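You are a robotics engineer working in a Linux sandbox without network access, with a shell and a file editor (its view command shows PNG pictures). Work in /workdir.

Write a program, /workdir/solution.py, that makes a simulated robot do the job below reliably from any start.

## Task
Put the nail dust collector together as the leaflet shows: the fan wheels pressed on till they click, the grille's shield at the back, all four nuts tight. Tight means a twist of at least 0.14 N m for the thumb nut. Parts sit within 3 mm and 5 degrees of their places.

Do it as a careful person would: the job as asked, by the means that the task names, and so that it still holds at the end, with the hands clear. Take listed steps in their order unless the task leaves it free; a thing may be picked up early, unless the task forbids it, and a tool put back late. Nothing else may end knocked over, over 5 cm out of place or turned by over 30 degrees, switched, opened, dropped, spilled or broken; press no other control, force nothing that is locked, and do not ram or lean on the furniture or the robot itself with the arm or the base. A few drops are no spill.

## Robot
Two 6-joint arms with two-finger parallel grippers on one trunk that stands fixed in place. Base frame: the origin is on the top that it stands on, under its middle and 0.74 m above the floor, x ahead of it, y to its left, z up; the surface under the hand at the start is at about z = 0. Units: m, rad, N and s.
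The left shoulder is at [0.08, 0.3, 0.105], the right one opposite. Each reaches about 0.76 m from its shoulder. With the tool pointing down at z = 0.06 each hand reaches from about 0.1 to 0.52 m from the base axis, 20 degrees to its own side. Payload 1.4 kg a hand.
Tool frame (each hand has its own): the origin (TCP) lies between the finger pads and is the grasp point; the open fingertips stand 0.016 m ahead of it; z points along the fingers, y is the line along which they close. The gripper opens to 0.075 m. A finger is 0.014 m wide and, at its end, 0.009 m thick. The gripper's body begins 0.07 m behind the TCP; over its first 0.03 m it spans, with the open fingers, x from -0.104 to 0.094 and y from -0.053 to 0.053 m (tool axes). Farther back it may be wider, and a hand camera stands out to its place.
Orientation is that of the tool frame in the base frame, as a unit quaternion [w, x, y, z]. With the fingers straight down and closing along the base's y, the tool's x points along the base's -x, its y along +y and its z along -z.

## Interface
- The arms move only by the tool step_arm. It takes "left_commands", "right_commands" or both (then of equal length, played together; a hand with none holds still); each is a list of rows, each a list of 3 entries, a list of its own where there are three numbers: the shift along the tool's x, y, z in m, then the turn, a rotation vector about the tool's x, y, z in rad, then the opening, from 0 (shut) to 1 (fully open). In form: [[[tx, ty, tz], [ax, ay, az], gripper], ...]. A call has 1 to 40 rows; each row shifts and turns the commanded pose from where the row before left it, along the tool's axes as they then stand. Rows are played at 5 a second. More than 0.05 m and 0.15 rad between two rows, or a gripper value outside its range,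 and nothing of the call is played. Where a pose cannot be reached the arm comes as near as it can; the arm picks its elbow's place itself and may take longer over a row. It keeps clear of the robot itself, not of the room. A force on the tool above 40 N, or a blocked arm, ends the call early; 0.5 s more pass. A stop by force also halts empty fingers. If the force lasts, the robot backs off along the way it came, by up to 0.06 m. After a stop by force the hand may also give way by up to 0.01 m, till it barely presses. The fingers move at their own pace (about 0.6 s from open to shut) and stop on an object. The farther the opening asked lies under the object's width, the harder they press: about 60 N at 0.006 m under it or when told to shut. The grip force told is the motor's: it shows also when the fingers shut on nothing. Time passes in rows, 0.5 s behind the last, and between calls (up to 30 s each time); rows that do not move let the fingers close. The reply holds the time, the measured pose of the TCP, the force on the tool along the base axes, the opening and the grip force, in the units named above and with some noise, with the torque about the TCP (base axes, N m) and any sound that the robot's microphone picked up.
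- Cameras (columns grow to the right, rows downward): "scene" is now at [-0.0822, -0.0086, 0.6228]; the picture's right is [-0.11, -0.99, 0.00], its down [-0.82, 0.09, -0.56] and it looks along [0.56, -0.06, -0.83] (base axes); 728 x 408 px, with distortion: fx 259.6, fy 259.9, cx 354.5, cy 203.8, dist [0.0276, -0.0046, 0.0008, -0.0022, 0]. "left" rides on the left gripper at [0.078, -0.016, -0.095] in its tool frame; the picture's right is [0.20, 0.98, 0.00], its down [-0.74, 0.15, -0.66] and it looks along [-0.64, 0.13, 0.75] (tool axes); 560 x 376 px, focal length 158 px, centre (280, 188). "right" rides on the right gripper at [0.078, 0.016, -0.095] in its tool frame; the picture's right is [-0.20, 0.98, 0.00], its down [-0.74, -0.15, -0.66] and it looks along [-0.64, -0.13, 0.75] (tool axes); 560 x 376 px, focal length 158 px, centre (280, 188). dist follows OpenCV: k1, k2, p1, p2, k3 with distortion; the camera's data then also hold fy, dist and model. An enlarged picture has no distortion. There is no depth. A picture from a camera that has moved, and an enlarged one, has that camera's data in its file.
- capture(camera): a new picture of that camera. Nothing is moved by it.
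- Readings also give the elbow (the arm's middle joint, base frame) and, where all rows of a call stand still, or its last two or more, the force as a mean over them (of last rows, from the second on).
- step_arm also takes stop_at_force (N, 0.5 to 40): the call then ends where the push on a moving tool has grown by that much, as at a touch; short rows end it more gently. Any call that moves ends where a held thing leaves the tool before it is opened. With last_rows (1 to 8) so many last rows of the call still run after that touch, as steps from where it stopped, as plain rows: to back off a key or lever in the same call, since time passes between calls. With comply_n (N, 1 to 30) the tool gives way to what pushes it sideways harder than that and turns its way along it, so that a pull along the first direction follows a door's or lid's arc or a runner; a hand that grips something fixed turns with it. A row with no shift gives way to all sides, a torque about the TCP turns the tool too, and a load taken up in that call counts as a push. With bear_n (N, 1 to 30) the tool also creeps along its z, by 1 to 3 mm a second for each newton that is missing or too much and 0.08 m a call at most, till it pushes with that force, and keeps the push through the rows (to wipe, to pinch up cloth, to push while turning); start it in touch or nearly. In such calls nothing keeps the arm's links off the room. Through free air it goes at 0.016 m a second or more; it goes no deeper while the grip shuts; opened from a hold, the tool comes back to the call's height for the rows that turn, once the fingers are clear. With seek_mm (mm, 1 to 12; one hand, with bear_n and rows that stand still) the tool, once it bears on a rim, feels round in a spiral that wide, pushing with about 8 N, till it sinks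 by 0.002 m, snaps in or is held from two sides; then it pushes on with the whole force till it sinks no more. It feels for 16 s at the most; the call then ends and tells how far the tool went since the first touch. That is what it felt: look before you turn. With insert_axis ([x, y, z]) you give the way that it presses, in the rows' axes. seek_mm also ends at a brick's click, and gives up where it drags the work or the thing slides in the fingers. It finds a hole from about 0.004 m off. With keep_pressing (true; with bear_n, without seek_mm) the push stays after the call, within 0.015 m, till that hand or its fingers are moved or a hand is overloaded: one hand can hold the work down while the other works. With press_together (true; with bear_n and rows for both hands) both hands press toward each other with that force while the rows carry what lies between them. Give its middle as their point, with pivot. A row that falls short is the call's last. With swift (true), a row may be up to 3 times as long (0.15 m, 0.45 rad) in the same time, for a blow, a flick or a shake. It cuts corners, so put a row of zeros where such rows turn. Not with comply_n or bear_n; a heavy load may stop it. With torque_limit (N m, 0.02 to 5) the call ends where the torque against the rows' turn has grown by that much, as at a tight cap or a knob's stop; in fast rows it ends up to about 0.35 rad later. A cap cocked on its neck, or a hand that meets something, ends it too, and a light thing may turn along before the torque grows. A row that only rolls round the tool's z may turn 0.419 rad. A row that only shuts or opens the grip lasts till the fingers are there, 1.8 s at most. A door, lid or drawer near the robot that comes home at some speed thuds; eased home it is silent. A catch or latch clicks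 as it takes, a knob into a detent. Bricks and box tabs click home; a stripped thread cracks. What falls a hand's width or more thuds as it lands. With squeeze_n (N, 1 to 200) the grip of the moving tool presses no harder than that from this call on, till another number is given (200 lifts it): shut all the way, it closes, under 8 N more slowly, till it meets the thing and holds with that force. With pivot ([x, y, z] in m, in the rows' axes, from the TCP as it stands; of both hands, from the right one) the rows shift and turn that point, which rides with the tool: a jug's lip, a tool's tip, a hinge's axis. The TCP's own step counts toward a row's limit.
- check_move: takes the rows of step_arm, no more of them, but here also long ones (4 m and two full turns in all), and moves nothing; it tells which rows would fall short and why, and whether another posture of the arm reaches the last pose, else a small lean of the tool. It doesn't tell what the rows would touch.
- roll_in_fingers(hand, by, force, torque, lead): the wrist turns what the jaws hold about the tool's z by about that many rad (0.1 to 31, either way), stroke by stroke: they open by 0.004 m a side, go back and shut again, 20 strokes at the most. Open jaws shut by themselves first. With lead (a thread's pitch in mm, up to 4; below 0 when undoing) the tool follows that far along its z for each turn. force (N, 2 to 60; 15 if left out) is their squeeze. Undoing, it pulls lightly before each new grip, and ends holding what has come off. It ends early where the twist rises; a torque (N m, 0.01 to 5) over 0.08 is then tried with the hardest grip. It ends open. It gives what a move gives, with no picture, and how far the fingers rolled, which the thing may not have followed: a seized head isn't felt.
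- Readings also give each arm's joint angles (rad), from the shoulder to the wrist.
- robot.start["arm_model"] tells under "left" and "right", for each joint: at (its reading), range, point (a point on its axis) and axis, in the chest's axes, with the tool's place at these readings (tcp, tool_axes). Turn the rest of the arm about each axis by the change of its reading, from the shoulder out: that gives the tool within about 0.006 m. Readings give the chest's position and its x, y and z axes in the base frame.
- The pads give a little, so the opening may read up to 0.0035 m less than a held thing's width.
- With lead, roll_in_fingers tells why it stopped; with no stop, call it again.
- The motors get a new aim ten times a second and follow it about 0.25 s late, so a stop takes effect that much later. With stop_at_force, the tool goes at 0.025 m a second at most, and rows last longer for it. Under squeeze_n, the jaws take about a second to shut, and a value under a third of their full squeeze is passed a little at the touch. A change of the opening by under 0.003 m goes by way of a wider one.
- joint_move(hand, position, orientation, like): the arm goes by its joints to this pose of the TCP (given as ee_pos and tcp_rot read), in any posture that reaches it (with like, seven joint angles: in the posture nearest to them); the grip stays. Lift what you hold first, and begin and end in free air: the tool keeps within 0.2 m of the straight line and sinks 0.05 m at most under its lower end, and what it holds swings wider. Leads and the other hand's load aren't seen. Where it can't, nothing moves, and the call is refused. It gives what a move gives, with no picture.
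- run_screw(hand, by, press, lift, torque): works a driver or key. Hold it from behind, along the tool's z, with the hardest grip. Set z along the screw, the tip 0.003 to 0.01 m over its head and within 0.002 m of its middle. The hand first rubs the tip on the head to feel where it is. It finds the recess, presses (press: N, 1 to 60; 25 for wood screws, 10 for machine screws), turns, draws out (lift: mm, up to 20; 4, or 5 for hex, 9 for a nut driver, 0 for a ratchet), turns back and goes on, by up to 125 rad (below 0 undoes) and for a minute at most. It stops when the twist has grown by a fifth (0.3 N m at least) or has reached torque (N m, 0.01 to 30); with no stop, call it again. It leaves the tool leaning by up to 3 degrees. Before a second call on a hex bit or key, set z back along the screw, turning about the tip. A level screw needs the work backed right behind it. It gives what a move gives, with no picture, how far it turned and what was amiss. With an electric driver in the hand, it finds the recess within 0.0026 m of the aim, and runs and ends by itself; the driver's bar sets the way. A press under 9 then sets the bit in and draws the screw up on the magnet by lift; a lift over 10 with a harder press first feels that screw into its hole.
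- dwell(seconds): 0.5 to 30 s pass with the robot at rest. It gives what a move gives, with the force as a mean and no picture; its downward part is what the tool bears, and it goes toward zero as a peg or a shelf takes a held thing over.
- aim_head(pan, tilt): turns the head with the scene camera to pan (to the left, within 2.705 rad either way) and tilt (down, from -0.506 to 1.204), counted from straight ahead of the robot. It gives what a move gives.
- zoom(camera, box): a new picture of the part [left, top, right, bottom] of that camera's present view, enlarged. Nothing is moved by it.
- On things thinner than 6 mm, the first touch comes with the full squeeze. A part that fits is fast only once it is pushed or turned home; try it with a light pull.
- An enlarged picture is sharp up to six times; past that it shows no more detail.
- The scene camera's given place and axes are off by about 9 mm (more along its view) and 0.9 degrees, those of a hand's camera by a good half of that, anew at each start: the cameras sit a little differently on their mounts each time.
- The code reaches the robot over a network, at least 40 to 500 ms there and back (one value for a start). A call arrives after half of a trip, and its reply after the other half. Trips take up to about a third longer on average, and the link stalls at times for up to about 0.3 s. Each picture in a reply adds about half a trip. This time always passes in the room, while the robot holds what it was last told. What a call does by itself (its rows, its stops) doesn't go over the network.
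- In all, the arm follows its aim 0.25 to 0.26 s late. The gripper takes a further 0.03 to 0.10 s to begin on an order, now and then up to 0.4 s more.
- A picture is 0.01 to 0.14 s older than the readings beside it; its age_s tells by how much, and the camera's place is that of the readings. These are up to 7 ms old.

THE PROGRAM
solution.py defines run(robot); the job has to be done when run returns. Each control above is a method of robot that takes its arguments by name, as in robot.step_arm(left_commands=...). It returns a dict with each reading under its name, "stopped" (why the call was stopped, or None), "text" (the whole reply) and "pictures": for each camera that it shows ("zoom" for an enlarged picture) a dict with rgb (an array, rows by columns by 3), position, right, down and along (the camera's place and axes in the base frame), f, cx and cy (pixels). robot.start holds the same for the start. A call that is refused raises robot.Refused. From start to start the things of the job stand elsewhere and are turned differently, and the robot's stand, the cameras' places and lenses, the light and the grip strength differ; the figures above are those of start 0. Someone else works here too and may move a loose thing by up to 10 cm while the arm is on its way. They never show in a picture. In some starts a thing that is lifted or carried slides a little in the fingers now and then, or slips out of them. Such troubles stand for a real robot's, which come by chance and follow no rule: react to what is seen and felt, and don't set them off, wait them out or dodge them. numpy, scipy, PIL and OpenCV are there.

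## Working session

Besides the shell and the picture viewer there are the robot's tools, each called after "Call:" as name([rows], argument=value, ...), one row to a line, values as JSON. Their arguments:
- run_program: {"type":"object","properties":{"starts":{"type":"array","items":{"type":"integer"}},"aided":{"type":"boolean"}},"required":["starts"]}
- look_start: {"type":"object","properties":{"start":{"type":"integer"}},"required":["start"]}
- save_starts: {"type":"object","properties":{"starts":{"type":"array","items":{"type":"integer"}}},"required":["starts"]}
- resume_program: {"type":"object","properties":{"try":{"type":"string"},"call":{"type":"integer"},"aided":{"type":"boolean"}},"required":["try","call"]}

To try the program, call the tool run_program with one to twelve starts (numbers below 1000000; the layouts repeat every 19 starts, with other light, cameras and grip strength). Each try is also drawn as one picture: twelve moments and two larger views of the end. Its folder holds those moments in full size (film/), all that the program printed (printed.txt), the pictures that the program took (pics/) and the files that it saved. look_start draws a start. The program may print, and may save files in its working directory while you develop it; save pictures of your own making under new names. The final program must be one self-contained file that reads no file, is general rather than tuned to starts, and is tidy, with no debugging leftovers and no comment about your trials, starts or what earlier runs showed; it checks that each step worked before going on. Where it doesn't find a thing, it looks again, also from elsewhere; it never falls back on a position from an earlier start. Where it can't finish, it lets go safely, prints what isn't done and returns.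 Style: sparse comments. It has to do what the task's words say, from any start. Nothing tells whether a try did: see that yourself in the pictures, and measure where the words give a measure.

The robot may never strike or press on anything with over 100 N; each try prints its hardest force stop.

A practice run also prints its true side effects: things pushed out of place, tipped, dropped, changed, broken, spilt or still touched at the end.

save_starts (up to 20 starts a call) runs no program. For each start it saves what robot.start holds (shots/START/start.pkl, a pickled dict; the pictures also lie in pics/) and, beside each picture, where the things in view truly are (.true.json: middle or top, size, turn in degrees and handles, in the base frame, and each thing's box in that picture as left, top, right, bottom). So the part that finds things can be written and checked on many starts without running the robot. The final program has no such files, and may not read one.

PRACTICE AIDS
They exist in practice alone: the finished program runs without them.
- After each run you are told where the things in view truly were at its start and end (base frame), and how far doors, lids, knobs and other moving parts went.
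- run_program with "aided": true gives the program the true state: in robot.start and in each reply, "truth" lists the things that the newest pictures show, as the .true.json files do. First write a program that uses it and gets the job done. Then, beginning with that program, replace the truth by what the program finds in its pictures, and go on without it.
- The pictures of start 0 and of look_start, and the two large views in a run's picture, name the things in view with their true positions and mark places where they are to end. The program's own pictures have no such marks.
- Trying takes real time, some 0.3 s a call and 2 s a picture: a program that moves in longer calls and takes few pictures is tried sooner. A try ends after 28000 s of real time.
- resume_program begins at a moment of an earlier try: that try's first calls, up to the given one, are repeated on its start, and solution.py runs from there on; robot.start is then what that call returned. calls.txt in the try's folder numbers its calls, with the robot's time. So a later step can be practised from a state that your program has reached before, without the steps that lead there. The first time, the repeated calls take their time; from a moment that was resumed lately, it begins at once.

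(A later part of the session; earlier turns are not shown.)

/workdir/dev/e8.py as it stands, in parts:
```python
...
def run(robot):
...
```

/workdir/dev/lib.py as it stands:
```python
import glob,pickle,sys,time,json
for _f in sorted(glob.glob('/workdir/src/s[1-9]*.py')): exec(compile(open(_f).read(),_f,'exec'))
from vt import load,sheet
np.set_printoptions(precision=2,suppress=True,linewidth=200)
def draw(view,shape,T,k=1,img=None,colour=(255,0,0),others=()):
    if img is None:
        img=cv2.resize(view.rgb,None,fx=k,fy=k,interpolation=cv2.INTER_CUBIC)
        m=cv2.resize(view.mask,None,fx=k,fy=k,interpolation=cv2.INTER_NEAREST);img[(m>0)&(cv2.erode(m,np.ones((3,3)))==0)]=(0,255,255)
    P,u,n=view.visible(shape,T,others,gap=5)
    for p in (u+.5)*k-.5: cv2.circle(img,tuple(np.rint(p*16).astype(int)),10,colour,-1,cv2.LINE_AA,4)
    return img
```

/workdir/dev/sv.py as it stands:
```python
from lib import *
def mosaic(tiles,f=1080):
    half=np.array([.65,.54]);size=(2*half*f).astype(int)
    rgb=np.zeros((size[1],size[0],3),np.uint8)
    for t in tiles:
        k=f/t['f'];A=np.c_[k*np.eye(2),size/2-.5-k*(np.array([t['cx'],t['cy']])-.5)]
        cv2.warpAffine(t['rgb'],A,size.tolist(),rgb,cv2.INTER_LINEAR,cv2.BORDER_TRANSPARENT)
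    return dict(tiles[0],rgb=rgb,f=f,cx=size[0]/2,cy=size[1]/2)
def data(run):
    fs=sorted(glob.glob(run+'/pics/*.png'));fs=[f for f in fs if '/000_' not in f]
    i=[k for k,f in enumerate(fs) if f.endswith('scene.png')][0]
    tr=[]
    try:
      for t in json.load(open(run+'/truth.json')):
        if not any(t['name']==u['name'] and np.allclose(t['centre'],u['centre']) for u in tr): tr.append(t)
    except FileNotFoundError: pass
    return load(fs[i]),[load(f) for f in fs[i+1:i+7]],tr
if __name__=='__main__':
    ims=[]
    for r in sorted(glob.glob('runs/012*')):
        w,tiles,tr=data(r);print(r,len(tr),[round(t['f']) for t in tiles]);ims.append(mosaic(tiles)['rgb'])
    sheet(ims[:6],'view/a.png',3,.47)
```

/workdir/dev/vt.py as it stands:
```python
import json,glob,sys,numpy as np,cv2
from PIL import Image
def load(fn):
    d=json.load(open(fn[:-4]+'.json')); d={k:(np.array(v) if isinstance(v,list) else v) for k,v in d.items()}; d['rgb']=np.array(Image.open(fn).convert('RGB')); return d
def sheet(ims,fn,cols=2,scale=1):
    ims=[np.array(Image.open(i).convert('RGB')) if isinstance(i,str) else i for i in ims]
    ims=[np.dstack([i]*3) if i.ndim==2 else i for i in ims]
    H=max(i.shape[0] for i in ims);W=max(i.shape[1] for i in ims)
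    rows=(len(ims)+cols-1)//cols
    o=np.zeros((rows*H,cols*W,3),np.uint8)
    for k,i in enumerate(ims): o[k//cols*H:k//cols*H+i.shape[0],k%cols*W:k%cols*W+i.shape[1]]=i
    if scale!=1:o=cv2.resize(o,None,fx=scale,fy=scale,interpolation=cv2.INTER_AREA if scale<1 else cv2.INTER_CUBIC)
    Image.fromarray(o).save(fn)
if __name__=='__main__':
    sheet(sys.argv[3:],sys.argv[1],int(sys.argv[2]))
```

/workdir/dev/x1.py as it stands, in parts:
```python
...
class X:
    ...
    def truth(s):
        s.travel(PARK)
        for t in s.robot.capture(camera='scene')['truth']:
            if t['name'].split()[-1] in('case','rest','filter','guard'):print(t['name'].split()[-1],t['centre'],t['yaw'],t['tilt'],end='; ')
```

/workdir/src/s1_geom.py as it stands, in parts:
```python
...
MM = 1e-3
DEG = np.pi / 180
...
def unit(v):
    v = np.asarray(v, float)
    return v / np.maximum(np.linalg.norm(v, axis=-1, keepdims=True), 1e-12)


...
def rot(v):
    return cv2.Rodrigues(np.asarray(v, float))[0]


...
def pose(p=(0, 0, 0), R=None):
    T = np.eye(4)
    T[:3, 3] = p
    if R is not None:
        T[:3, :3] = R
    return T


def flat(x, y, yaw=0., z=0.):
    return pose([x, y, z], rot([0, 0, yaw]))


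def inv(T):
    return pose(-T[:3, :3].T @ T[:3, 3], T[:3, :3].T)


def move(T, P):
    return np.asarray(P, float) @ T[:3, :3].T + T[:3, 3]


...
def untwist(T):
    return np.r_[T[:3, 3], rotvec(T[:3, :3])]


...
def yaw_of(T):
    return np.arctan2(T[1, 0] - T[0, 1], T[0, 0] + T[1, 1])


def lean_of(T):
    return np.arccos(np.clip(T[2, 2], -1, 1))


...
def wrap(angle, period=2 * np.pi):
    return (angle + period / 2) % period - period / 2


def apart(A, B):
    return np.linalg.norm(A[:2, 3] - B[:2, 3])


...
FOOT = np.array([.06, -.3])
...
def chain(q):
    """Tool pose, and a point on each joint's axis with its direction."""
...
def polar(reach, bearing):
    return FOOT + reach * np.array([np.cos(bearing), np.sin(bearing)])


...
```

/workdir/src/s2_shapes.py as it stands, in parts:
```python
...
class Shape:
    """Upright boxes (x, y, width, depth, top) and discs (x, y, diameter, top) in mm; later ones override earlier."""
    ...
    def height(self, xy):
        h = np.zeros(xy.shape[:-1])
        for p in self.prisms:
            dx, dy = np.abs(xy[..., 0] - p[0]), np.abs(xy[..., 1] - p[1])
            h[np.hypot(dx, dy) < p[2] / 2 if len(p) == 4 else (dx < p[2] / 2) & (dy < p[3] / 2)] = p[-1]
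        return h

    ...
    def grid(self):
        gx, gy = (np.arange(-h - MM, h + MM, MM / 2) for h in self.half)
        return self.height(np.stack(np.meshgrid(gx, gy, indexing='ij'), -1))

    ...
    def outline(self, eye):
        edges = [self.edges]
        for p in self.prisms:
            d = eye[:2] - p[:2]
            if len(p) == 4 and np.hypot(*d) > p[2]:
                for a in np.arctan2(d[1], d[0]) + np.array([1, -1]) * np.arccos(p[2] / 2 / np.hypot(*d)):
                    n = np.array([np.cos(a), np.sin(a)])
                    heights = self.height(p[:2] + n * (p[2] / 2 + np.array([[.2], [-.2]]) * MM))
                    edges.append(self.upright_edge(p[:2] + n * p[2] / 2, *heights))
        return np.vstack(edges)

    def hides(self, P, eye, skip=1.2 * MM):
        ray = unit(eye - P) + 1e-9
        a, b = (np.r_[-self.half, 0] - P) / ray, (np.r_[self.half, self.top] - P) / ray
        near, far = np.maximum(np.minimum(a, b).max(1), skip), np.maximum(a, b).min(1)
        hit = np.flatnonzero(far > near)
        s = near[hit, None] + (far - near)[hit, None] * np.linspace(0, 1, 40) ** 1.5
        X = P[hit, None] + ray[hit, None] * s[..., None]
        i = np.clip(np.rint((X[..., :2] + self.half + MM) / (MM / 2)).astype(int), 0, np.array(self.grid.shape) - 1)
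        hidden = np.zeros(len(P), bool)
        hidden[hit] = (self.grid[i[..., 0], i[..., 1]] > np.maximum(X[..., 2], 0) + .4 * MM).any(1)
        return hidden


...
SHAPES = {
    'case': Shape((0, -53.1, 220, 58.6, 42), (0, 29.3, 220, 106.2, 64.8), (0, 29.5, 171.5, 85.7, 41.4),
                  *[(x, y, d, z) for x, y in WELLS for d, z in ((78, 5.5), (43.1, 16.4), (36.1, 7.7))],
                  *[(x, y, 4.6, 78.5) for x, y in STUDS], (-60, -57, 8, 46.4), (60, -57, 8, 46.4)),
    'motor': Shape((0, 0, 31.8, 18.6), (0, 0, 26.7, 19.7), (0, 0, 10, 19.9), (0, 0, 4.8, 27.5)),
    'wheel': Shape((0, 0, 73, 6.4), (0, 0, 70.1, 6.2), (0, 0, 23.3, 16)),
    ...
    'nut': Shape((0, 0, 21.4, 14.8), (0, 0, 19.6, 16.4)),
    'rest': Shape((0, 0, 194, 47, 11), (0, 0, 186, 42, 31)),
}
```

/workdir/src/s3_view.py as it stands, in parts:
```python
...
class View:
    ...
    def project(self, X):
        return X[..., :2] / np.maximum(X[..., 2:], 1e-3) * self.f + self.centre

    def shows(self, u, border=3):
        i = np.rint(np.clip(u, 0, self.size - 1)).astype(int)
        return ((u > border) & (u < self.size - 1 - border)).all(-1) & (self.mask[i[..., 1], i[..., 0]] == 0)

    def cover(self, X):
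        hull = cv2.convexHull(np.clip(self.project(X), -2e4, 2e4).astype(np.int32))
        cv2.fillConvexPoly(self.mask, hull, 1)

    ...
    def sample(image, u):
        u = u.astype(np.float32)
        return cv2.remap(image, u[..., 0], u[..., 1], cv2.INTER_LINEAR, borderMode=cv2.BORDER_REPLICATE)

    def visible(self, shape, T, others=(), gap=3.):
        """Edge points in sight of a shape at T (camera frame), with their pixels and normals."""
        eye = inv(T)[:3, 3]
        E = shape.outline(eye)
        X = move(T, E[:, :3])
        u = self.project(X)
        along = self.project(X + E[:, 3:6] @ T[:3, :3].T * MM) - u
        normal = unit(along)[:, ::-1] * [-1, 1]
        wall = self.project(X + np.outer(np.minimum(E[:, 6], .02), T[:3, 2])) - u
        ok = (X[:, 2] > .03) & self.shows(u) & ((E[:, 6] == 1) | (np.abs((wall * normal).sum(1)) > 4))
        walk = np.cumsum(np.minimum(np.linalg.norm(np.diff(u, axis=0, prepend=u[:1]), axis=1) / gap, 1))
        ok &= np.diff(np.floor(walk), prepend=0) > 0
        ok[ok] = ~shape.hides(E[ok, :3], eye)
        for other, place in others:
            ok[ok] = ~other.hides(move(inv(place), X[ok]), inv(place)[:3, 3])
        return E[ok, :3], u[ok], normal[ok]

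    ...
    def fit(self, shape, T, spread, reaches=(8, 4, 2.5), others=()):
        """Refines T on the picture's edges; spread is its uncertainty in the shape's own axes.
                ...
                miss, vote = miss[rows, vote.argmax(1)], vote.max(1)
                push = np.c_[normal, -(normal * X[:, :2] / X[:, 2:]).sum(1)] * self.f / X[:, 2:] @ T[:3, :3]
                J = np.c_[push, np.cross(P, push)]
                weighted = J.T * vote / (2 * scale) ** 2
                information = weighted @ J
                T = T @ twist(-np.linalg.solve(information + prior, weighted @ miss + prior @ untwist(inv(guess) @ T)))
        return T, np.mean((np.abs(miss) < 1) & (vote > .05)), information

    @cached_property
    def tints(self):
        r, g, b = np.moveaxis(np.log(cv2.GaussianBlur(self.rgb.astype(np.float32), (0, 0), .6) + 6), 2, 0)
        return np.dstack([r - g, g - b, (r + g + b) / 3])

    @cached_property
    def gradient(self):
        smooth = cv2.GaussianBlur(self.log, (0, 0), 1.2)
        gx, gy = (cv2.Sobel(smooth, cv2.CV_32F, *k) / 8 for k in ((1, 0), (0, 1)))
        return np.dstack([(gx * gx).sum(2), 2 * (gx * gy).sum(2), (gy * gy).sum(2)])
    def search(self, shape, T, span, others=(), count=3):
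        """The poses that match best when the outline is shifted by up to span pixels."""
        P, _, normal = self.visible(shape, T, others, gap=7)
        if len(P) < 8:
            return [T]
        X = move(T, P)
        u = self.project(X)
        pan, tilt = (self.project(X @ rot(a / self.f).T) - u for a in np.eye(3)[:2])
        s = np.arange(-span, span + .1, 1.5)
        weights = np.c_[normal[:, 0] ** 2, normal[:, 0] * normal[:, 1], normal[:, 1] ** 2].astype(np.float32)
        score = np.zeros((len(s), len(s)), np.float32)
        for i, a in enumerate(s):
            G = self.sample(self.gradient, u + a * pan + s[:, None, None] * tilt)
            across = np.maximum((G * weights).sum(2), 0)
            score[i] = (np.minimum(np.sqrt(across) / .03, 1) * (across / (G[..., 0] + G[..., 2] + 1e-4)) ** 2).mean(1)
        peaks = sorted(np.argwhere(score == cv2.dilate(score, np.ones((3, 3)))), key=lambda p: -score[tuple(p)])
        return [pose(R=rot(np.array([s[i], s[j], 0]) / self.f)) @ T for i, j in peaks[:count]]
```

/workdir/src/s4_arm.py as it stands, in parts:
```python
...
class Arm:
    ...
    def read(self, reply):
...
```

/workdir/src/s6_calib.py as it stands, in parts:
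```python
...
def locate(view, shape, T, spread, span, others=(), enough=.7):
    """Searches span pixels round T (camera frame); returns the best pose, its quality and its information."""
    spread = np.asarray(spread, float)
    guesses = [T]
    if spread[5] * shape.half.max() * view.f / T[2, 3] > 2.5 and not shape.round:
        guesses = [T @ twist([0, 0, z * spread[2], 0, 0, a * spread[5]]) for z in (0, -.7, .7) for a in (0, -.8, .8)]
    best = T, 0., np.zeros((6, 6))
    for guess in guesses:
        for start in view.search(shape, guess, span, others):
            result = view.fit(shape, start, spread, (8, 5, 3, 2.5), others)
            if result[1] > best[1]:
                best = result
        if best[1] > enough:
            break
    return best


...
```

View /workdir/view/a.png

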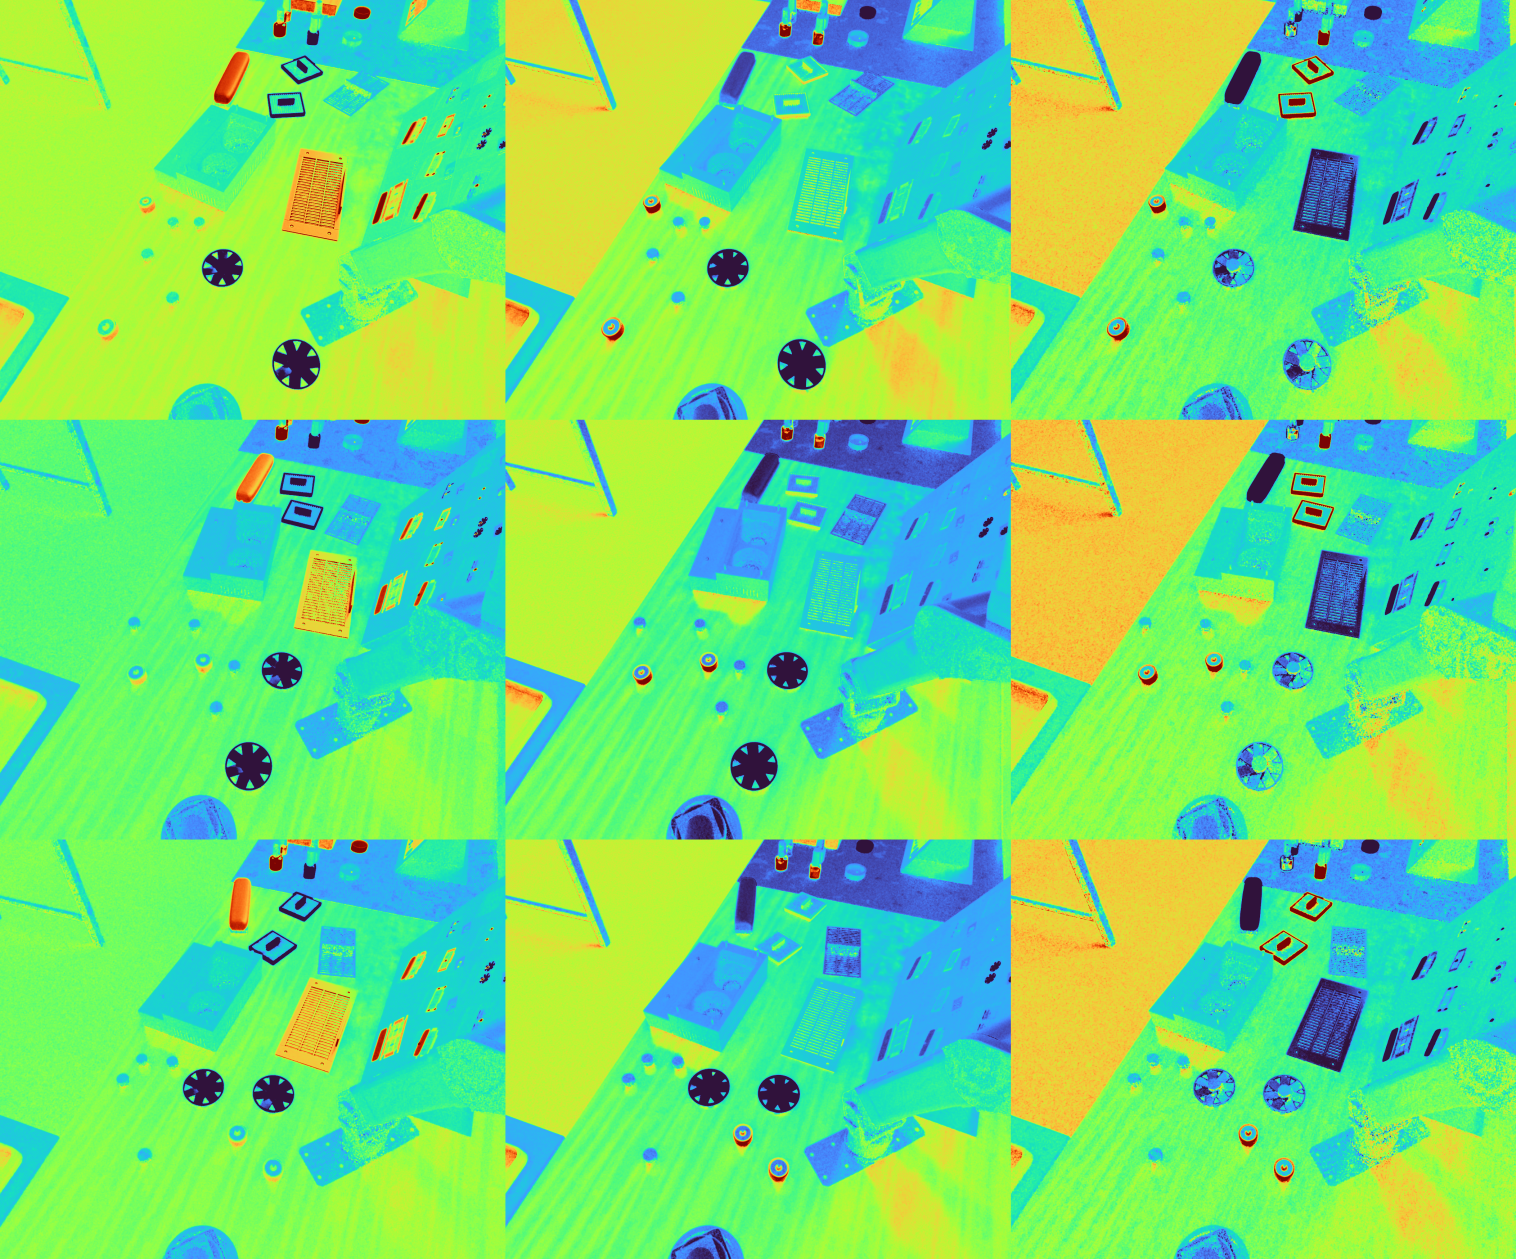

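```bash
cd /workdir; python3 - <<'E'
import re
s=open('src/s2_shapes.py').read()
s=s.replace("""    'rest': Shape((0, 0, 194, 47, 11), (0, 0, 186, 42, 31)),
""","""    'rest': Shape((0, 0, 194, 47, 11), (0, 0, 186, 42, 31)),
    'leaflet': Shape(*[(0, 3.75 * i, 420, 193 - 7.5 * i, 14.8 * i + 10) for i in range(18)]),
""")
open('src/s2_shapes.py','w').write(s)
E
cat > src/s7_spot.py <<'E'


# ---------------------------------------------------------------- spotting parts by colour and silhouette

SKINS = dict(SHAPES, filter=Shape(*[(x, 0, 3, 84, 8.8) for x in (-38, 38)], *[(0, y, 79, 3, 8.8) for y in (-40.5, 40.5)],
                                  (0, 0, 6.2, 40.3, 20.3)))
WOOD = np.array([.15, .21])


def ramp(x, low, high):
    return np.clip((x - low) / (high - low), 0, 1)


def disc(radius):
    return cv2.getStructuringElement(cv2.MORPH_ELLIPSE, (2 * int(radius) + 1,) * 2)


def evidence(kind, warm, yellow, dark):
    """How much each pixel looks like the part, from log(R/G), log(G/B) and its darkness against the table."""
    gold = ramp(yellow - warm, .2, .4) * ramp(warm, 0, .1)
    black = ramp(dark, .2, .65) * ramp(-yellow, -.3, -.15) * ramp(warm, -.35, -.2)
    white = ramp(-yellow - warm, -.3, -.16) * ramp(warm, -.25, -.15) * ramp(yellow, -.2, -.1)
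    return {
        'case': lambda: white,
        'leaflet': lambda: white * ramp(-dark, -.9, -.5),
        'motor': lambda: np.maximum(gold, black),
        'gold': lambda: gold,
        'wheel': lambda: ramp(-warm - yellow, .1, .5) * ramp(-yellow, .05, .25),
        'guard': lambda: ramp(dark, .15, .6) * ramp(-yellow, -.35, -.15) * ramp(warm, -.2, -.1),
        'filter': lambda: ramp(-warm, .08, .28) * ramp(yellow, -.2, 0),
        'grille': lambda: ramp(warm - .35 * yellow, .14, .25) * ramp(yellow, -.05, .07),
        'nut': lambda: black,
        'rest': lambda: np.maximum(ramp(warm - yellow, .15, .35) * ramp(-yellow, -.12, -.02), .6 * black),
    }[kind]().astype(np.float32)


def hulls(shape, T):
    circle = np.linspace(0, 2 * np.pi, 20, endpoint=False)
    for p in shape.prisms:
        ring = (np.c_[np.cos(circle), np.sin(circle)] * p[2] if len(p) == 4
                else np.array([[1, 1], [1, -1], [-1, -1], [-1, 1]]) * p[2:4]) / 2 + p[:2]
        yield move(T, np.vstack([np.c_[ring, np.full(len(ring), z)] for z in (0, p[-1])]))


def top_view(view, centre, half, cell, level):
    """The picture laid out on a level plane: places, which of them are seen, and their tints against the wood."""
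    xy = np.asarray(centre) + cell * np.stack(np.mgrid[-half:half + 1, -half:half + 1], -1)
    X = move(inv(view.T), np.dstack([xy, np.full(xy.shape[:2], level)]))
    u = view.project(X)
    known = view.shows(u, 0) & (X[..., 2] > .02)
    warm, yellow, light = np.moveaxis(view.sample(view.tints, u), 2, 0)
    wood = known & (np.abs(yellow - warm - .05) < .1) & (np.abs(warm - WOOD[0]) < .13)
    if wood.sum() < 100:
        return xy, known, warm, yellow, np.percentile(view.tints[..., 2], 70) - light
    size = 2 * int(.06 / cell) + 1
    share = cv2.blur(wood.astype(np.float32), (size, size))
    local = (cv2.blur(light * wood, (size, size)) + .03 * np.median(light[wood])) / (share + .03)
    return xy, known, warm + WOOD[0] - np.median(warm[wood]), yellow + WOOD[1] - np.median(yellow[wood]), local - light


def spot(view, kind, centre, radius, floor=0., count=6, yaws=None):
    """Likely places of an upright part within radius of centre, as (score, pose), the best first."""
    shape, eye = SKINS[kind], view.T[:3, 3]
    cell = np.clip(shape.half.max() / 30, .0015, .005)
    level = floor + shape.prisms[0][-1] * .6
    pad = int((np.hypot(*shape.half) + shape.top + .012) / cell)
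    xy, known, *tints = top_view(view, centre, int(radius / cell) + pad, cell, level)
    E = evidence(kind, *tints)
    if kind in ('guard', 'grille', 'wheel'):
        E = cv2.morphologyEx(E * known, cv2.MORPH_CLOSE, disc(3 if kind == 'wheel' else 1))
    E = ((E - .5) * known).astype(np.float32)
    if yaws is None:
        yaws = [0] if shape.round else np.arange(0, 360 if kind in ('case', 'grille', 'leaflet') else 180, 5) * DEG
    scores = []
    for yaw in yaws:
        inside = np.zeros((2 * pad + 1,) * 2, np.uint8)
        for P in hulls(shape, flat(*centre, yaw, floor)):
            cast = eye[:2] + (P[:, :2] - eye[:2]) * (eye[2] - level) / np.maximum(eye[2] - P[:, 2:], .01)
            corners = ((cast - centre) / cell + pad)[:, ::-1] * 16
            cv2.fillConvexPoly(inside, cv2.convexHull(corners.astype(np.int32)), 1, shift=4)
        around = cv2.dilate(inside, disc(4)) - inside
        template = inside / inside.sum() - around / max(around.sum(), 1)
        scores.append(cv2.matchTemplate(E, template.astype(np.float32), cv2.TM_CCORR))
    best, turn = np.max(scores, 0), np.argmax(scores, 0)
    xy = xy[pad:-pad, pad:-pad]
    best[np.linalg.norm(xy - centre, axis=2) > radius] = 0
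    if kind in ('motor', 'nut'):
        gold = cv2.blur(evidence('gold', *tints) * known, (19, 19))[pad:-pad, pad:-pad]
        best *= ramp(gold, .01, .08) if kind == 'motor' else ramp(-gold, -.15, -.05)
    found = []
    while len(found) < count and best.max() > .15:
        i = np.unravel_index(best.argmax(), best.shape)
        found.append((float(best[i]), flat(*xy[i], yaws[turn[i]], floor)))
        best[np.linalg.norm(xy - xy[i], axis=2) < 1.6 * shape.half.min()] = 0
    return found


def mosaic(tiles, f=1080):
    size = (np.array([1.3, 1.08]) * f).astype(int)
    rgb = np.zeros((size[1], size[0], 3), np.uint8)
    for tile in tiles:
        k = f / tile['f']
        shift = size / 2 - .5 - k * (np.array([tile['cx'], tile['cy']]) - .5)
        cv2.warpAffine(tile['rgb'], np.c_[k * np.eye(2), shift], size.tolist(), rgb, borderMode=cv2.BORDER_TRANSPARENT)
    return View(dict(tiles[0], rgb=rgb, f=f, cx=size[0] / 2, cy=size[1] / 2))


def cover_robot(view, q):
    _, joints, _ = chain(q)
    ball = unit(np.random.default_rng(0).normal(size=(60, 3)))
    camera = inv(view.T)
    for a, b, radius in (([*FOOT, 0], joints[1], .04), (joints[1], joints[2], .045), (joints[2], joints[3], .055),
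                         ([0, 0, 0], [0, 0, .3], .045)):
        view.cover(move(camera, np.vstack([a + ball * radius, b + ball * radius])))
    view.cover(move(camera, [(FOOT[0] + x, FOOT[1] + y, 0) for x in (-.042, .042) for y in (-.105, .105)]))
E
cat > dev/t5.py <<'E'
from lib import *
from sv import data
PARK=np.array([0,-.35,.85,.3,1.57,0])
ims=[]
for r in sorted(glob.glob('runs/012*')):
    w,tiles,tr=data(r);v=mosaic(tiles);cover_robot(v,PARK);out=r[-2:];t0=time.time()
    for k in ('case','grille','rest','guard','filter','wheel','motor','nut'):
        P=np.array([t['centre'][:2] for t in tr if t['name'].endswith(k)])
        c=spot(v,k,(.38,-.28),.5,count=len(P)+1)
        out+=f' {k[:3]}:'+','.join(('' if np.linalg.norm(P-T[:2,3],axis=1).min()<.04 else 'X')+f'{s*100:.0f}' for s,T in c)
    print(out,round(time.time()-t0,1))
    im=v.rgb.copy();im[v.mask>0,0]=200;ims.append(im)
sheet(ims[:2],'view/a.png',2,.5)
E
python3 dev/t5.py
```

```text
19 cas:70,X47 gri:88,X40 res:85,X64 gua:77,X54 fil:58,54,X26 whe:88,80,X18 mot:53,50 nut:58,58,49,X49,X49 4.5
20 cas:X72,X39 gri:90,X43 res:77,X54 gua:91,X51 fil:55,50,X23 whe:90,52,X18 mot:53,X26,17 nut:X73,65,64,57,X55 4.6
21 cas:X76,X29 gri:87,X40 res:X81,63 gua:86,X63 fil:53,50,X25 whe:89,88,X18 mot:58,56,X17 nut:67,65,65,63,X54 4.6
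22 cas:X75,X28 gri:90,X43 res:X82,X60 gua:78,X45 fil:49,47,X25 whe:91,88,X18 mot:57,56,X20 nut:60,58,57,X55,X53 4.5
23 cas:74,X32 gri:87,X45 res:76,X71 gua:82,X56 fil:52,X45,X18 whe:93,92,X18 mot:57,55,X17 nut:61,59,X56,X52,X51 4.4
24 cas:73,X29 gri:88,X39 res:74,62 gua:82,X43 fil:49,48,X20 whe:88,86,X18 mot:55,43 nut:69,66,62,X60,59 4.3
25 cas:X60,X24 gri:85,X40 res:46,X34 gua:75,X67 fil:55,41,X24 whe:93,92,X18 mot:57,51 nut:67,67,58,X55,X54 4.5
26 cas:73,X38 gri:89,X45 res:78,X68 gua:83,X54 fil:53,47,X18 whe:93,90,X18 mot:55,47,X24 nut:59,59,X54,X52,X51 4.4
27 cas:X64,X29 gri:89,X45 res:X85,58 gua:79,X65 fil:44,27,X20 whe:92,92,X18 mot:54,47,X24 nut:69,65,61,X58,X55 4.4
28 cas:73,X48 gri:90,X43 res:79,70 gua:75,X56 fil:61,60,X27 whe:86,86,X18 mot:54,51 nut:59,59,58,X55,X47 4.4
```

```bash
cd /workdir; cat >> src/s7_spot.py <<'E'


def find(view, kind, centre, radius, others=(), count=4, slack=1.):
    """Parts on the table near a place as (merit, pose), by colour and then by their edges; the best first."""
    shape, camera, found = SHAPES[kind], inv(view.T), []
    others = [(t.shape, camera @ t.T) for t in others]
    for score, T in spot(view, kind, centre, radius, count=count):
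        guesses = [T]
        if shape.top > .025 and not shape.round:
            yaws = yaw_of(T) + np.arange(-12, 13, 2) * DEG
            guesses = [T for flip in ((0,) if kind == 'rest' else (0, np.pi))
                       for _, T in spot(view, kind, T[:2, 3], .08, count=1, yaws=yaws + flip)]
        spread = np.r_[.008, .008, np.array([.002, .006, .006]) * slack, .001 if shape.round else .06]
        fits = [locate(view, shape, camera @ G, spread, .012 * view.f / (camera @ G)[2, 3], others) for G in guesses]
        if fits:
            T, quality, _ = max(fits, key=lambda fit: fit[1])
            found.append((score * quality, view.T @ T, score, quality))
    return sorted(found, key=lambda f: -f[0])
E
cat > dev/t5.py <<'E'
from lib import *
from sv import data
PARK=np.array([0,-.35,.85,.3,1.57,0])
COUNT=dict(case=1,grille=1,rest=1,guard=1,filter=2,wheel=2,motor=2,nut=4)
ims=[]
for r in sorted(glob.glob('runs/012*')):
    w,tiles,tr=data(r);v=mosaic(tiles);cover_robot(v,PARK);out=r[-2:];t0=time.time();things=[];im=v.rgb.copy()
    for k,n in COUNT.items():
        P=np.array([t['centre'][:2]+[t['yaw']] for t in tr if t['name'].endswith(k)])
        c=find(v,k,(.38,-.28),.5,count=n+2,slack=4 if k=='case' else 1)
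        if k=='case':
            T=c[0][1];v.T=flat(*P[0,:2],P[0,2]*DEG)@inv(T)@v.T;out+=f' ({np.linalg.norm(P[0,:2]-T[:2,3])/MM:.0f} {wrap(yaw_of(T)-P[0,2]*DEG)/DEG:.0f} z{T[2,3]/MM:.0f} l{lean_of(T)/DEG:.1f})';c[0]=(c[0][0],flat(*P[0,:2],P[0,2]*DEG),*c[0][2:])
        out+=f' {k[:3]}:'+','.join((f'[{d/MM:.0f}]' if d<.02 else 'X')+f'{s*100:.0f}/{q*100:.0f}' for m,T,s,q in c[:n+1] for d in[np.linalg.norm(P[:,:2]-T[:2,3],axis=1).min()])
        for m,T,s,q in c[:n]:
            draw(v,SHAPES[k],inv(v.T)@T,img=im)
            for H in hulls(SHAPES[k],T): v.cover(move(inv(v.T),H))
    print(out,round(time.time()-t0,1))
    ims.append(im[:900,150:1200])
sheet(ims[:2],'view/a.png',2,.8)
E
python3 dev/t5.py
```

```text
Traceback (most recent call last):
  File "/workdir/dev/t5.py", line 10, in <module>
    c=find(v,k,(.38,-.28),.5,count=n+2,slack=4 if k=='case' else 1)
  File "/workdir/src/s7_spot.py", line 127, in find
    for _, T in spot(view, kind, T[:2, 3], .08, count=1, yaws=yaws + flip)]
                                 ^
UnboundLocalError: cannot access local variable 'T' where it is not associated with a value
```

```bash
cd /workdir; sed -i 's/guesses = \[T for flip in/guesses = [G for flip in/; s/for _, T in spot(view, kind, T\[:2, 3\], .08/for _, G in spot(view, kind, T[:2, 3], .08/' src/s7_spot.py; python3 dev/t5.py
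```

```text
19 (13 -0 z-2 l0.7) cas:[0]70/83,X47/36 gri:[3]87/84,[2]39/84 res:[8]81/68,[8]64/65 gua:[14]77/71,X44/70 fil:[3]58/91,[1]60/81,X23/35 whe:[3]82/94,[2]89/80,X27/46 mot:[2]54/79,[4]50/85,X16/51 nut:[2]59/65,X45/81,[3]60/61,[2]56/61,[2]42/71 49.6
20 (12 -1 z8 l1.4) cas:[0]72/84,X39/40 gri:[1]87/96,[1]42/97 res:[19]74/49,[6]50/53 gua:[12]91/82,X55/56 fil:[2]57/76,[1]49/71,X21/30 whe:[3]88/67,[4]50/83,X27/90 mot:[4]52/72,[3]17/86,X25/45 nut:[3]64/68,[2]65/65,[4]62/63,[4]56/65,X44/72 50.2
21 (17 -0 z9 l1.2) cas:[0]76/80,X29/41 gri:[2]86/83,[1]38/80 res:[5]77/68,[3]64/68 gua:[5]90/88,X42/71 fil:[4]58/89,[2]58/80,X17/78 whe:[2]88/92,[1]87/80,X20/52 mot:[3]56/83,[3]55/84,X17/41 nut:[3]65/68,[3]68/62,[2]66/64,[3]63/65,X45/80 42.2
22 (9 1 z16 l0.7) cas:[0]75/75,X28/41 gri:[3]90/78,[3]42/71 res:[8]74/75,[11]62/75 gua:[5]84/87,X42/69 fil:[4]54/86,[4]55/78,X19/42 whe:[3]85/78,[2]87/66,X20/43 mot:[3]55/80,[3]54/77,X19/41 nut:[3]59/64,[3]56/66,[3]56/62,X46/70,X46/70 43.6
23 (2 -0 z20 l0.7) cas:[0]74/80,X30/47 gri:[1]87/97,[2]42/96 res:[3]77/59,[3]68/59 gua:[6]90/86,X47/90 fil:[1]61/84,[1]56/78,X17/34 whe:[2]91/75,[2]89/68,X27/38 mot:[3]53/86,[2]55/79,X17/39 nut:[3]60/65,[2]58/60,X47/70,[3]46/69,[3]45/68 49.8
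24 (16 -0 z-13 l1.1) cas:[0]73/82,X28/43 gri:[2]92/81,[4]42/84 res:[19]55/72,[5]74/48 gua:[3]86/78,X43/74 fil:[2]49/87,[3]45/70,X17/34 whe:[1]91/61,[2]89/57,X27/45 mot:[3]56/84,[2]44/83 nut:[2]72/63,[2]67/68,[2]71/62,[2]62/67,X45/75 42.3
25 (5 -1 z14 l1.5) cas:[0]60/79,[5]23/80 gri:[2]82/86,[4]38/82 res:[3]61/59,[2]43/59 gua:[1]83/91,X40/61 fil:[1]60/79,[0]43/88,X24/60 whe:[1]90/88,[1]91/80,X22/55 mot:[5]56/75,[5]50/73 nut:[2]65/67,[2]67/64,[2]57/63,[2]50/66,X49/63 32.5
26 (18 1 z15 l3.1) cas:[0]73/54,X38/36 gri:X84/78,[16]45/75 res:[5]80/73,[5]73/73 gua:[17]75/90,X57/70 fil:[19]45/66,[5]43/66,X18/73 whe:X87/71,X87/57,X27/46 mot:X49/85,X43/73,X24/44 nut:X53/67,X53/66,X46/70,X45/63,X43/65 54.5
27 (39 1 z12 l1.5) cas:[0]64/57,X29/42 gri:X87/70,X42/82 res:[4]67/51,X52/61 gua:[18]76/92,X55/74 fil:[14]42/78,X22/86,X18/70 whe:X88/80,X86/68,X26/49 mot:X49/78,X43/78,X23/43 nut:X65/64,X61/67,X55/72,X45/84,X44/64 52.1
28 (11 1 z-2 l0.7) cas:[0]73/83,X48/33 gri:[2]90/83,[3]42/85 res:[1]80/66,[1]66/66 gua:[10]74/71,X51/50 fil:[3]61/83,[2]60/79,X26/68 whe:[3]89/90,[2]88/77,X26/37 mot:[3]54/80,[3]53/78 nut:[2]63/67,[3]62/63,[2]61/63,X46/77,[2]45/69 43.2
```

```bash
cd /workdir; cat > dev/t6.py <<'E'
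from lib import *
from sv import data
import cProfile,pstats
PARK=np.array([0,-.35,.85,.3,1.57,0])
ims=[]
for r in ('19','22','28'):
    w,tiles,tr=data('runs/012_start'+r);v=mosaic(tiles);cover_robot(v,PARK)
    xy,known,*t=top_view(v,(.38,-.25),300,.0015,.01);E=evidence('nut',*t)*known
    im=np.dstack([(E*255).astype(np.uint8)]*3)
    for s,T in spot(v,'nut',(.38,-.28),.5,count=8):
        p=((T[:2,3]-(.38,-.25))/.0015+300).astype(int)[::-1];cv2.putText(im,f'{s*100:.0f}',(p+10).tolist(),0,.5,(255,0,0),1)
    ims.append(im)
sheet(ims,'view/a.png',3,.9)
cProfile.run("find(v,'case',(.38,-.28),.5,count=3,slack=4);find(v,'grille',(.38,-.28),.5,count=3);find(v,'filter',(.38,-.28),.5,count=4)",'/tmp/p');pstats.Stats('/tmp/p').sort_stats('cumtime').print_stats(12)
E
python3 dev/t6.py | cut -c1-150 | tail -18
```

```text
   Ordered by: cumulative time
   List reduced from 244 to 12 due to restriction <12>

   ncalls  tottime  percall  cumtime  percall filename:lineno(function)
        1    0.000    0.000   41.993   41.993 {built-in method builtins.exec}
        1    0.000    0.000   41.993   41.993 <string>:1(<module>)
        3    0.002    0.001   41.993   13.998 /workdir/src/s7_spot.py:118(find)
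       16    0.006    0.000   38.534    2.408 /workdir/src/s6_calib.py:8(locate)
      216    1.387    0.006   35.689    0.165 /workdir/src/s3_view.py:67(fit)
      936    1.129    0.001   22.641    0.024 /workdir/src/s3_view.py:37(visible)
      936    6.849    0.007    8.746    0.009 /workdir/src/s2_shapes.py:78(hides)
      936    1.117    0.001    8.687    0.009 /workdir/src/s2_shapes.py:67(outline)
      864    1.873    0.002    8.278    0.010 /workdir/src/s3_view.py:54(edges)
    15059    4.504    0.000    4.603    0.000 /workdir/src/s2_shapes.py:14(height)
    27730    4.468    0.000    4.468    0.000 {method 'reduce' of 'numpy.ufunc' objects}
       15    0.411    0.027    3.456    0.230 /workdir/src/s7_spot.py:61(spot)
```

View /workdir/view/a.png

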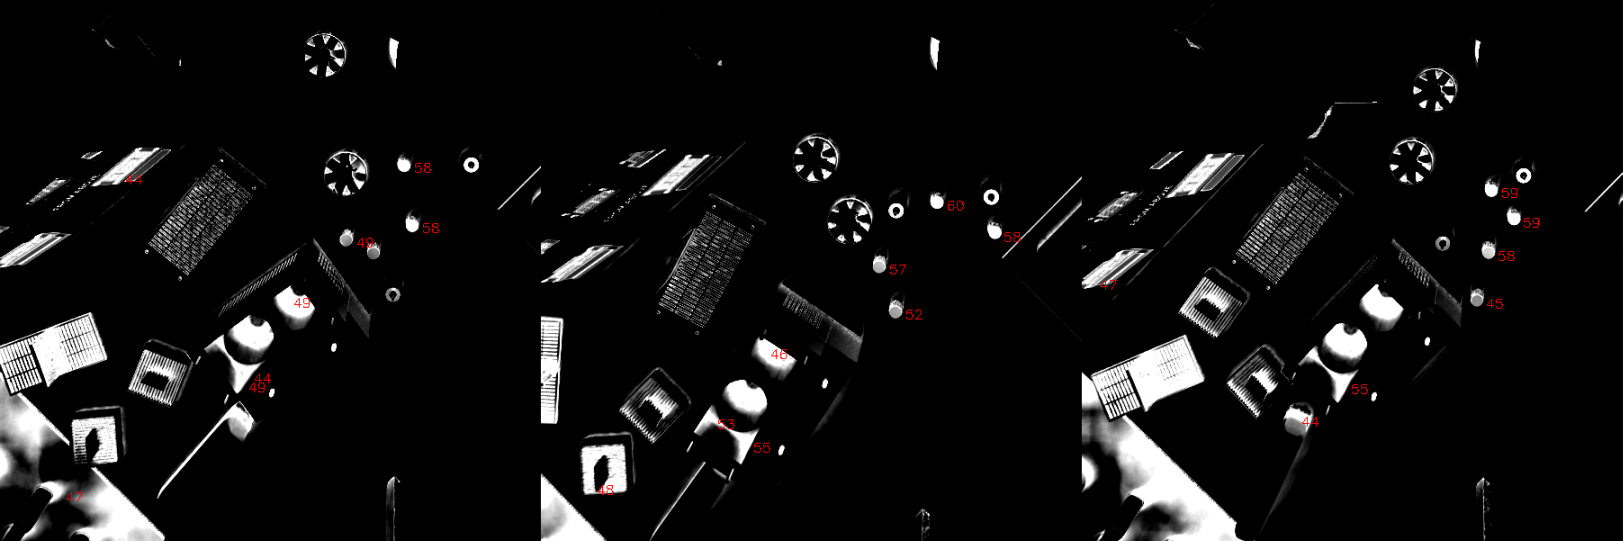

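```bash
cd /workdir; python3 - <<'E'
def sub(fn,a,b):
    s=open(fn).read();assert a in s,(fn,a);open(fn,'w').write(s.replace(a,b))
sub('src/s2_shapes.py',"""    @cached_property
    def sole(self):""","""    def lookup(self, xy):
        i = np.clip(np.rint((xy + self.half + MM) / (MM / 2)).astype(int), 0, np.array(self.grid.shape) - 1)
        return self.grid[i[..., 0], i[..., 1]]

    @cached_property
    def sole(self):""")
sub('src/s2_shapes.py',"heights = self.height(p[:2] + n * (p[2] / 2 + np.array([[.2], [-.2]]) * MM))","heights = self.lookup(p[:2] + n * (p[2] / 2 + np.array([[.45], [-.45]]) * MM))")
sub('src/s2_shapes.py',"""        i = np.clip(np.rint((X[..., :2] + self.half + MM) / (MM / 2)).astype(int), 0, np.array(self.grid.shape) - 1)
        hidden = np.zeros(len(P), bool)
        hidden[hit] = (self.grid[i[..., 0], i[..., 1]] > np.maximum(X[..., 2], 0) + .4 * MM).any(1)""","""        hidden = np.zeros(len(P), bool)
        hidden[hit] = (self.lookup(X[..., :2]) > np.maximum(X[..., 2], 0) + .4 * MM).any(1)""")
sub('src/s3_view.py',"def visible(self, shape, T, others=(), gap=3.):","def visible(self, shape, T, others=(), gap=3., most=900):")
sub('src/s3_view.py',"""        ok[ok] = ~shape.hides(E[ok, :3], eye)""","""        ok &= np.cumsum(ok) % (ok.sum() // most + 1) == 0
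        ok[ok] = ~shape.hides(E[ok, :3], eye)""")
sub('src/s3_view.py',"""        \"\"\"The poses that match best when the outline is shifted by up to span pixels.\"\"\"
        P, _, normal = self.visible(shape, T, others, gap=7)
        if len(P) < 8:
            return [T]""","""        \"\"\"The best matches as (score, pose) when the outline is shifted by up to span pixels.\"\"\"
        P, _, normal = self.visible(shape, T, others, gap=6, most=500)
        if len(P) < 8:
            return [(0., T)]""")
sub('src/s3_view.py',"return [pose(R=rot(np.array([s[i], s[j], 0]) / self.f)) @ T for i, j in peaks[:count]]","return [(score[i, j], pose(R=rot(np.array([s[i], s[j], 0]) / self.f)) @ T) for i, j in peaks[:count]]")
sub('src/s6_calib.py',"""    best = T, 0., np.zeros((6, 6))
    for guess in guesses:
        for start in view.search(shape, guess, span, others):
            result = view.fit(shape, start, spread, (8, 5, 3, 2.5), others)
            if result[1] > best[1]:
                best = result
        if best[1] > enough:
            break
    return best
""","""    starts = sorted((s for guess in guesses for s in view.search(shape, guess, span, others)), key=lambda s: -s[0])
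    best = T, 0., np.zeros((6, 6))
    for _, start in starts[:5]:
        result = view.fit(shape, start, spread, (8, 5, 3, 2.5), others)
        if result[1] > best[1]:
            best = result
        if best[1] > enough:
            return best
    for _ in range(3):
        result = view.fit(shape, best[0], spread, (12, 7, 4, 2.5), others)
        if result[1] < best[1] + .03:
            break
        best = result
    return best
""")
sub('src/s7_spot.py',"""    E = ((E - .5) * known).astype(np.float32)
""","""    E = (E * known).astype(np.float32)
""")
sub('src/s7_spot.py',"template = inside / inside.sum() - around / max(around.sum(), 1)","template = inside / inside.sum() - around / max(around.sum(), 1) * (2 if kind in ('nut', 'motor') else 1)")
s=open('src/s7_spot.py').read()
s=s[:s.index('def find(')]+'''def find(view, kind, centre, radius, others=(), count=1, slack=1.):
    """Up to count parts on the table near a place, by colour and then by their edges, as (merit, pose)."""
    shape, camera, found = SHAPES[kind], inv(view.T), []
    others = [(t.shape, camera @ t.T) for t in others]
    spread = np.r_[.008, .008, np.array([.002, .006, .006]) * slack, .001 if shape.round else .06]
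    candidates = spot(view, kind, centre, radius, count=count + 2)
    for score, T in candidates:
        if score < .65 * candidates[:count][-1][0]:
            break
        guesses = [T]
        if shape.top > .025 and not shape.round:
            yaws = yaw_of(T) + np.arange(-12, 13, 2) * DEG
            guesses = [G for flip in ((0,) if kind == 'rest' else (0, np.pi))
                       for _, G in spot(view, kind, T[:2, 3], .08, count=1, yaws=yaws + flip)] or guesses
        fits = [locate(view, shape, camera @ G, spread, .014 * view.f / (camera @ G)[2, 3], others) for G in guesses]
        T, quality, _ = max(fits, key=lambda fit: fit[1])
        found.append((score * quality, view.T @ T))
    best = []
    for merit, T in sorted(found, key=lambda f: -f[0]):
        if merit > MERIT[kind] and all(apart(T, other) > 1.6 * shape.half.min() for _, other in best):
            best.append((merit, T))
    return best[:count]


def find_leaflet(view):
    T = flat(*polar(.35, -1.))
    for radius, yaws in ((.25, np.arange(0, 360, 10)), (.1, np.arange(-12, 13, 3)), (.04, np.arange(-3, 4))):
        for _, T in spot(view, 'leaflet', T[:2, 3], radius, count=1, yaws=yaw_of(T) + yaws * DEG):
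            pass
    return T
'''
s=s.replace("WOOD = np.array([.15, .21])\n","WOOD = np.array([.15, .21])\nMERIT = dict(case=.3, grille=.4, rest=.22, guard=.4, filter=.2, wheel=.3, motor=.2, nut=.2)\n")
open('src/s7_spot.py','w').write(s)
E
cat > dev/t5.py <<'E'
from lib import *
from sv import data
PARK=np.array([0,-.35,.85,.3,1.57,0])
COUNT=dict(case=1,grille=1,rest=1,guard=1,filter=2,wheel=2,motor=2,nut=4)
for k in MERIT: MERIT[k]=0.03
ims=[]
for r in sorted(glob.glob('runs/012*')):
    w,tiles,tr=data(r);v=mosaic(tiles);cover_robot(v,PARK);out=r[-2:];t0=time.time();things=[];im=v.rgb.copy()
    for k,n in COUNT.items():
        P=np.array([t['centre'][:2]+[t['yaw']] for t in tr if t['name'].endswith(k)])
        c=find(v,k,(.38,-.28),.5,count=n+(k!='case'),slack=4 if k=='case' else 1)
        if k=='case':
            T=c[0][1];v.T=flat(*P[0,:2],P[0,2]*DEG)@inv(T)@v.T;c[0]=(c[0][0],flat(*P[0,:2],P[0,2]*DEG))
        out+=f' {k[:3]}:'+','.join((f'[{d/MM:.0f}]' if d<.025 else 'X')+f'{m*100:.0f}' for m,T in c[:n+1] for d in[np.linalg.norm(P[:,:2]-T[:2,3],axis=1).min()])
        for m,T in c[:n]:
            draw(v,SHAPES[k],inv(v.T)@T,img=im)
            for H in hulls(SHAPES[k],T): v.cover(move(inv(v.T),H))
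        if k=='case':
            T=find_leaflet(v);t=[t for t in json.load(open(r+'/truth.json'))+json.load(open(f'shots/{int(r[-2:])%19}/pics/000_scene.true.json'))['things'] if t['name'].endswith('leaflet')]
            if t: d=untwist(inv(flat(*t[0]['centre'][:2],t[0]['yaw']*DEG))@T);out+=f' leaf {d[0]/MM:.0f} {d[1]/MM:.0f} {d[5]/DEG:.0f}'
            for H in hulls(SHAPES['leaflet'],T): v.cover(move(inv(v.T),H))
    print(out,round(time.time()-t0,1))
    im[v.mask>0,2]=160
    ims.append(im[:900,150:])
sheet(ims[:2]+ims[7:9],'view/a.png',2,.55)
E
python3 dev/t5.py
```

```text
19 cas:[0]58 leaf -55 -223 118 gri:X29 res:[21]36 gua:X8 fil: whe:[3]82,[2]71 mot:[2]38,[4]37 nut:[3]35,[2]35,[2]33,[2]28,X23 15.2
20 cas:[0]60 leaf -25 -205 111 gri:X29 res:X42 gua: fil: whe:[3]59,[4]40 mot:[5]30,X7 nut:[3]42,[4]35,[2]34,[4]28,X24 12.4
21 cas:[0]60 leaf 14 -163 42 gri:X12 res:[3]55 gua:X13,X12 fil:[1]22 whe:[2]81,[1]71 mot:[3]44,[3]38 nut:[3]43,[3]42,[2]38,[2]38,X15 14.6
22 cas:[0]55 leaf -71 -169 67 gri:X10 res:[3]51 gua: fil: whe:[4]68,[2]63 mot:[4]39,[4]37 nut:[3]37,[3]35,[2]32,[3]29,X19 12.8
23 cas:[0]59 leaf -52 -226 101 gri:[6]51 res:X15,X6 gua: fil: whe:[2]69,[2]65 mot:[3]45,[3]39 nut:[3]34,[3]32,[2]31,[3]30,X12 12.0
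24 cas:[0]61 leaf 18 -166 44 gri:[2]59 res:[5]37 gua:X11,X7 fil:[1]23 whe:[1]66,[1]55 mot:[3]42,[2]41 nut:[1]49,[3]44,[3]42,[2]38,X12 11.2
25 cas:[0]47 leaf -30 -202 58 gri: res:X8,X6 gua:X9,X4 fil: whe:[1]80,[18]8 mot:[5]36,[5]32 nut:[3]38,[3]35,[3]31,[2]27,X23 10.9
26 cas:[0]36 leaf -73 -164 103 gri:X48 res:[5]48 gua:X10,X7 fil: whe:X58,[23]49 mot:[23]37,X31 nut:X35,X35,[24]28,[21]27,X18 15.7
27 cas:[0]34 leaf 32 -185 60 gri:X6 res:X43 gua: fil: whe:X81,X52 mot:X34,X33 nut:X48,X42,X37,X22,X14 11.9
28 cas:[0]60 leaf -162 -131 -147 gri:[2]74 res:[2]52 gua:X35 fil:[2]49,[3]41,X17 whe:[4]81,[2]68 mot:[3]40,[3]39 nut:[2]39,[3]37,[2]35,[2]31,X17 15.9
```

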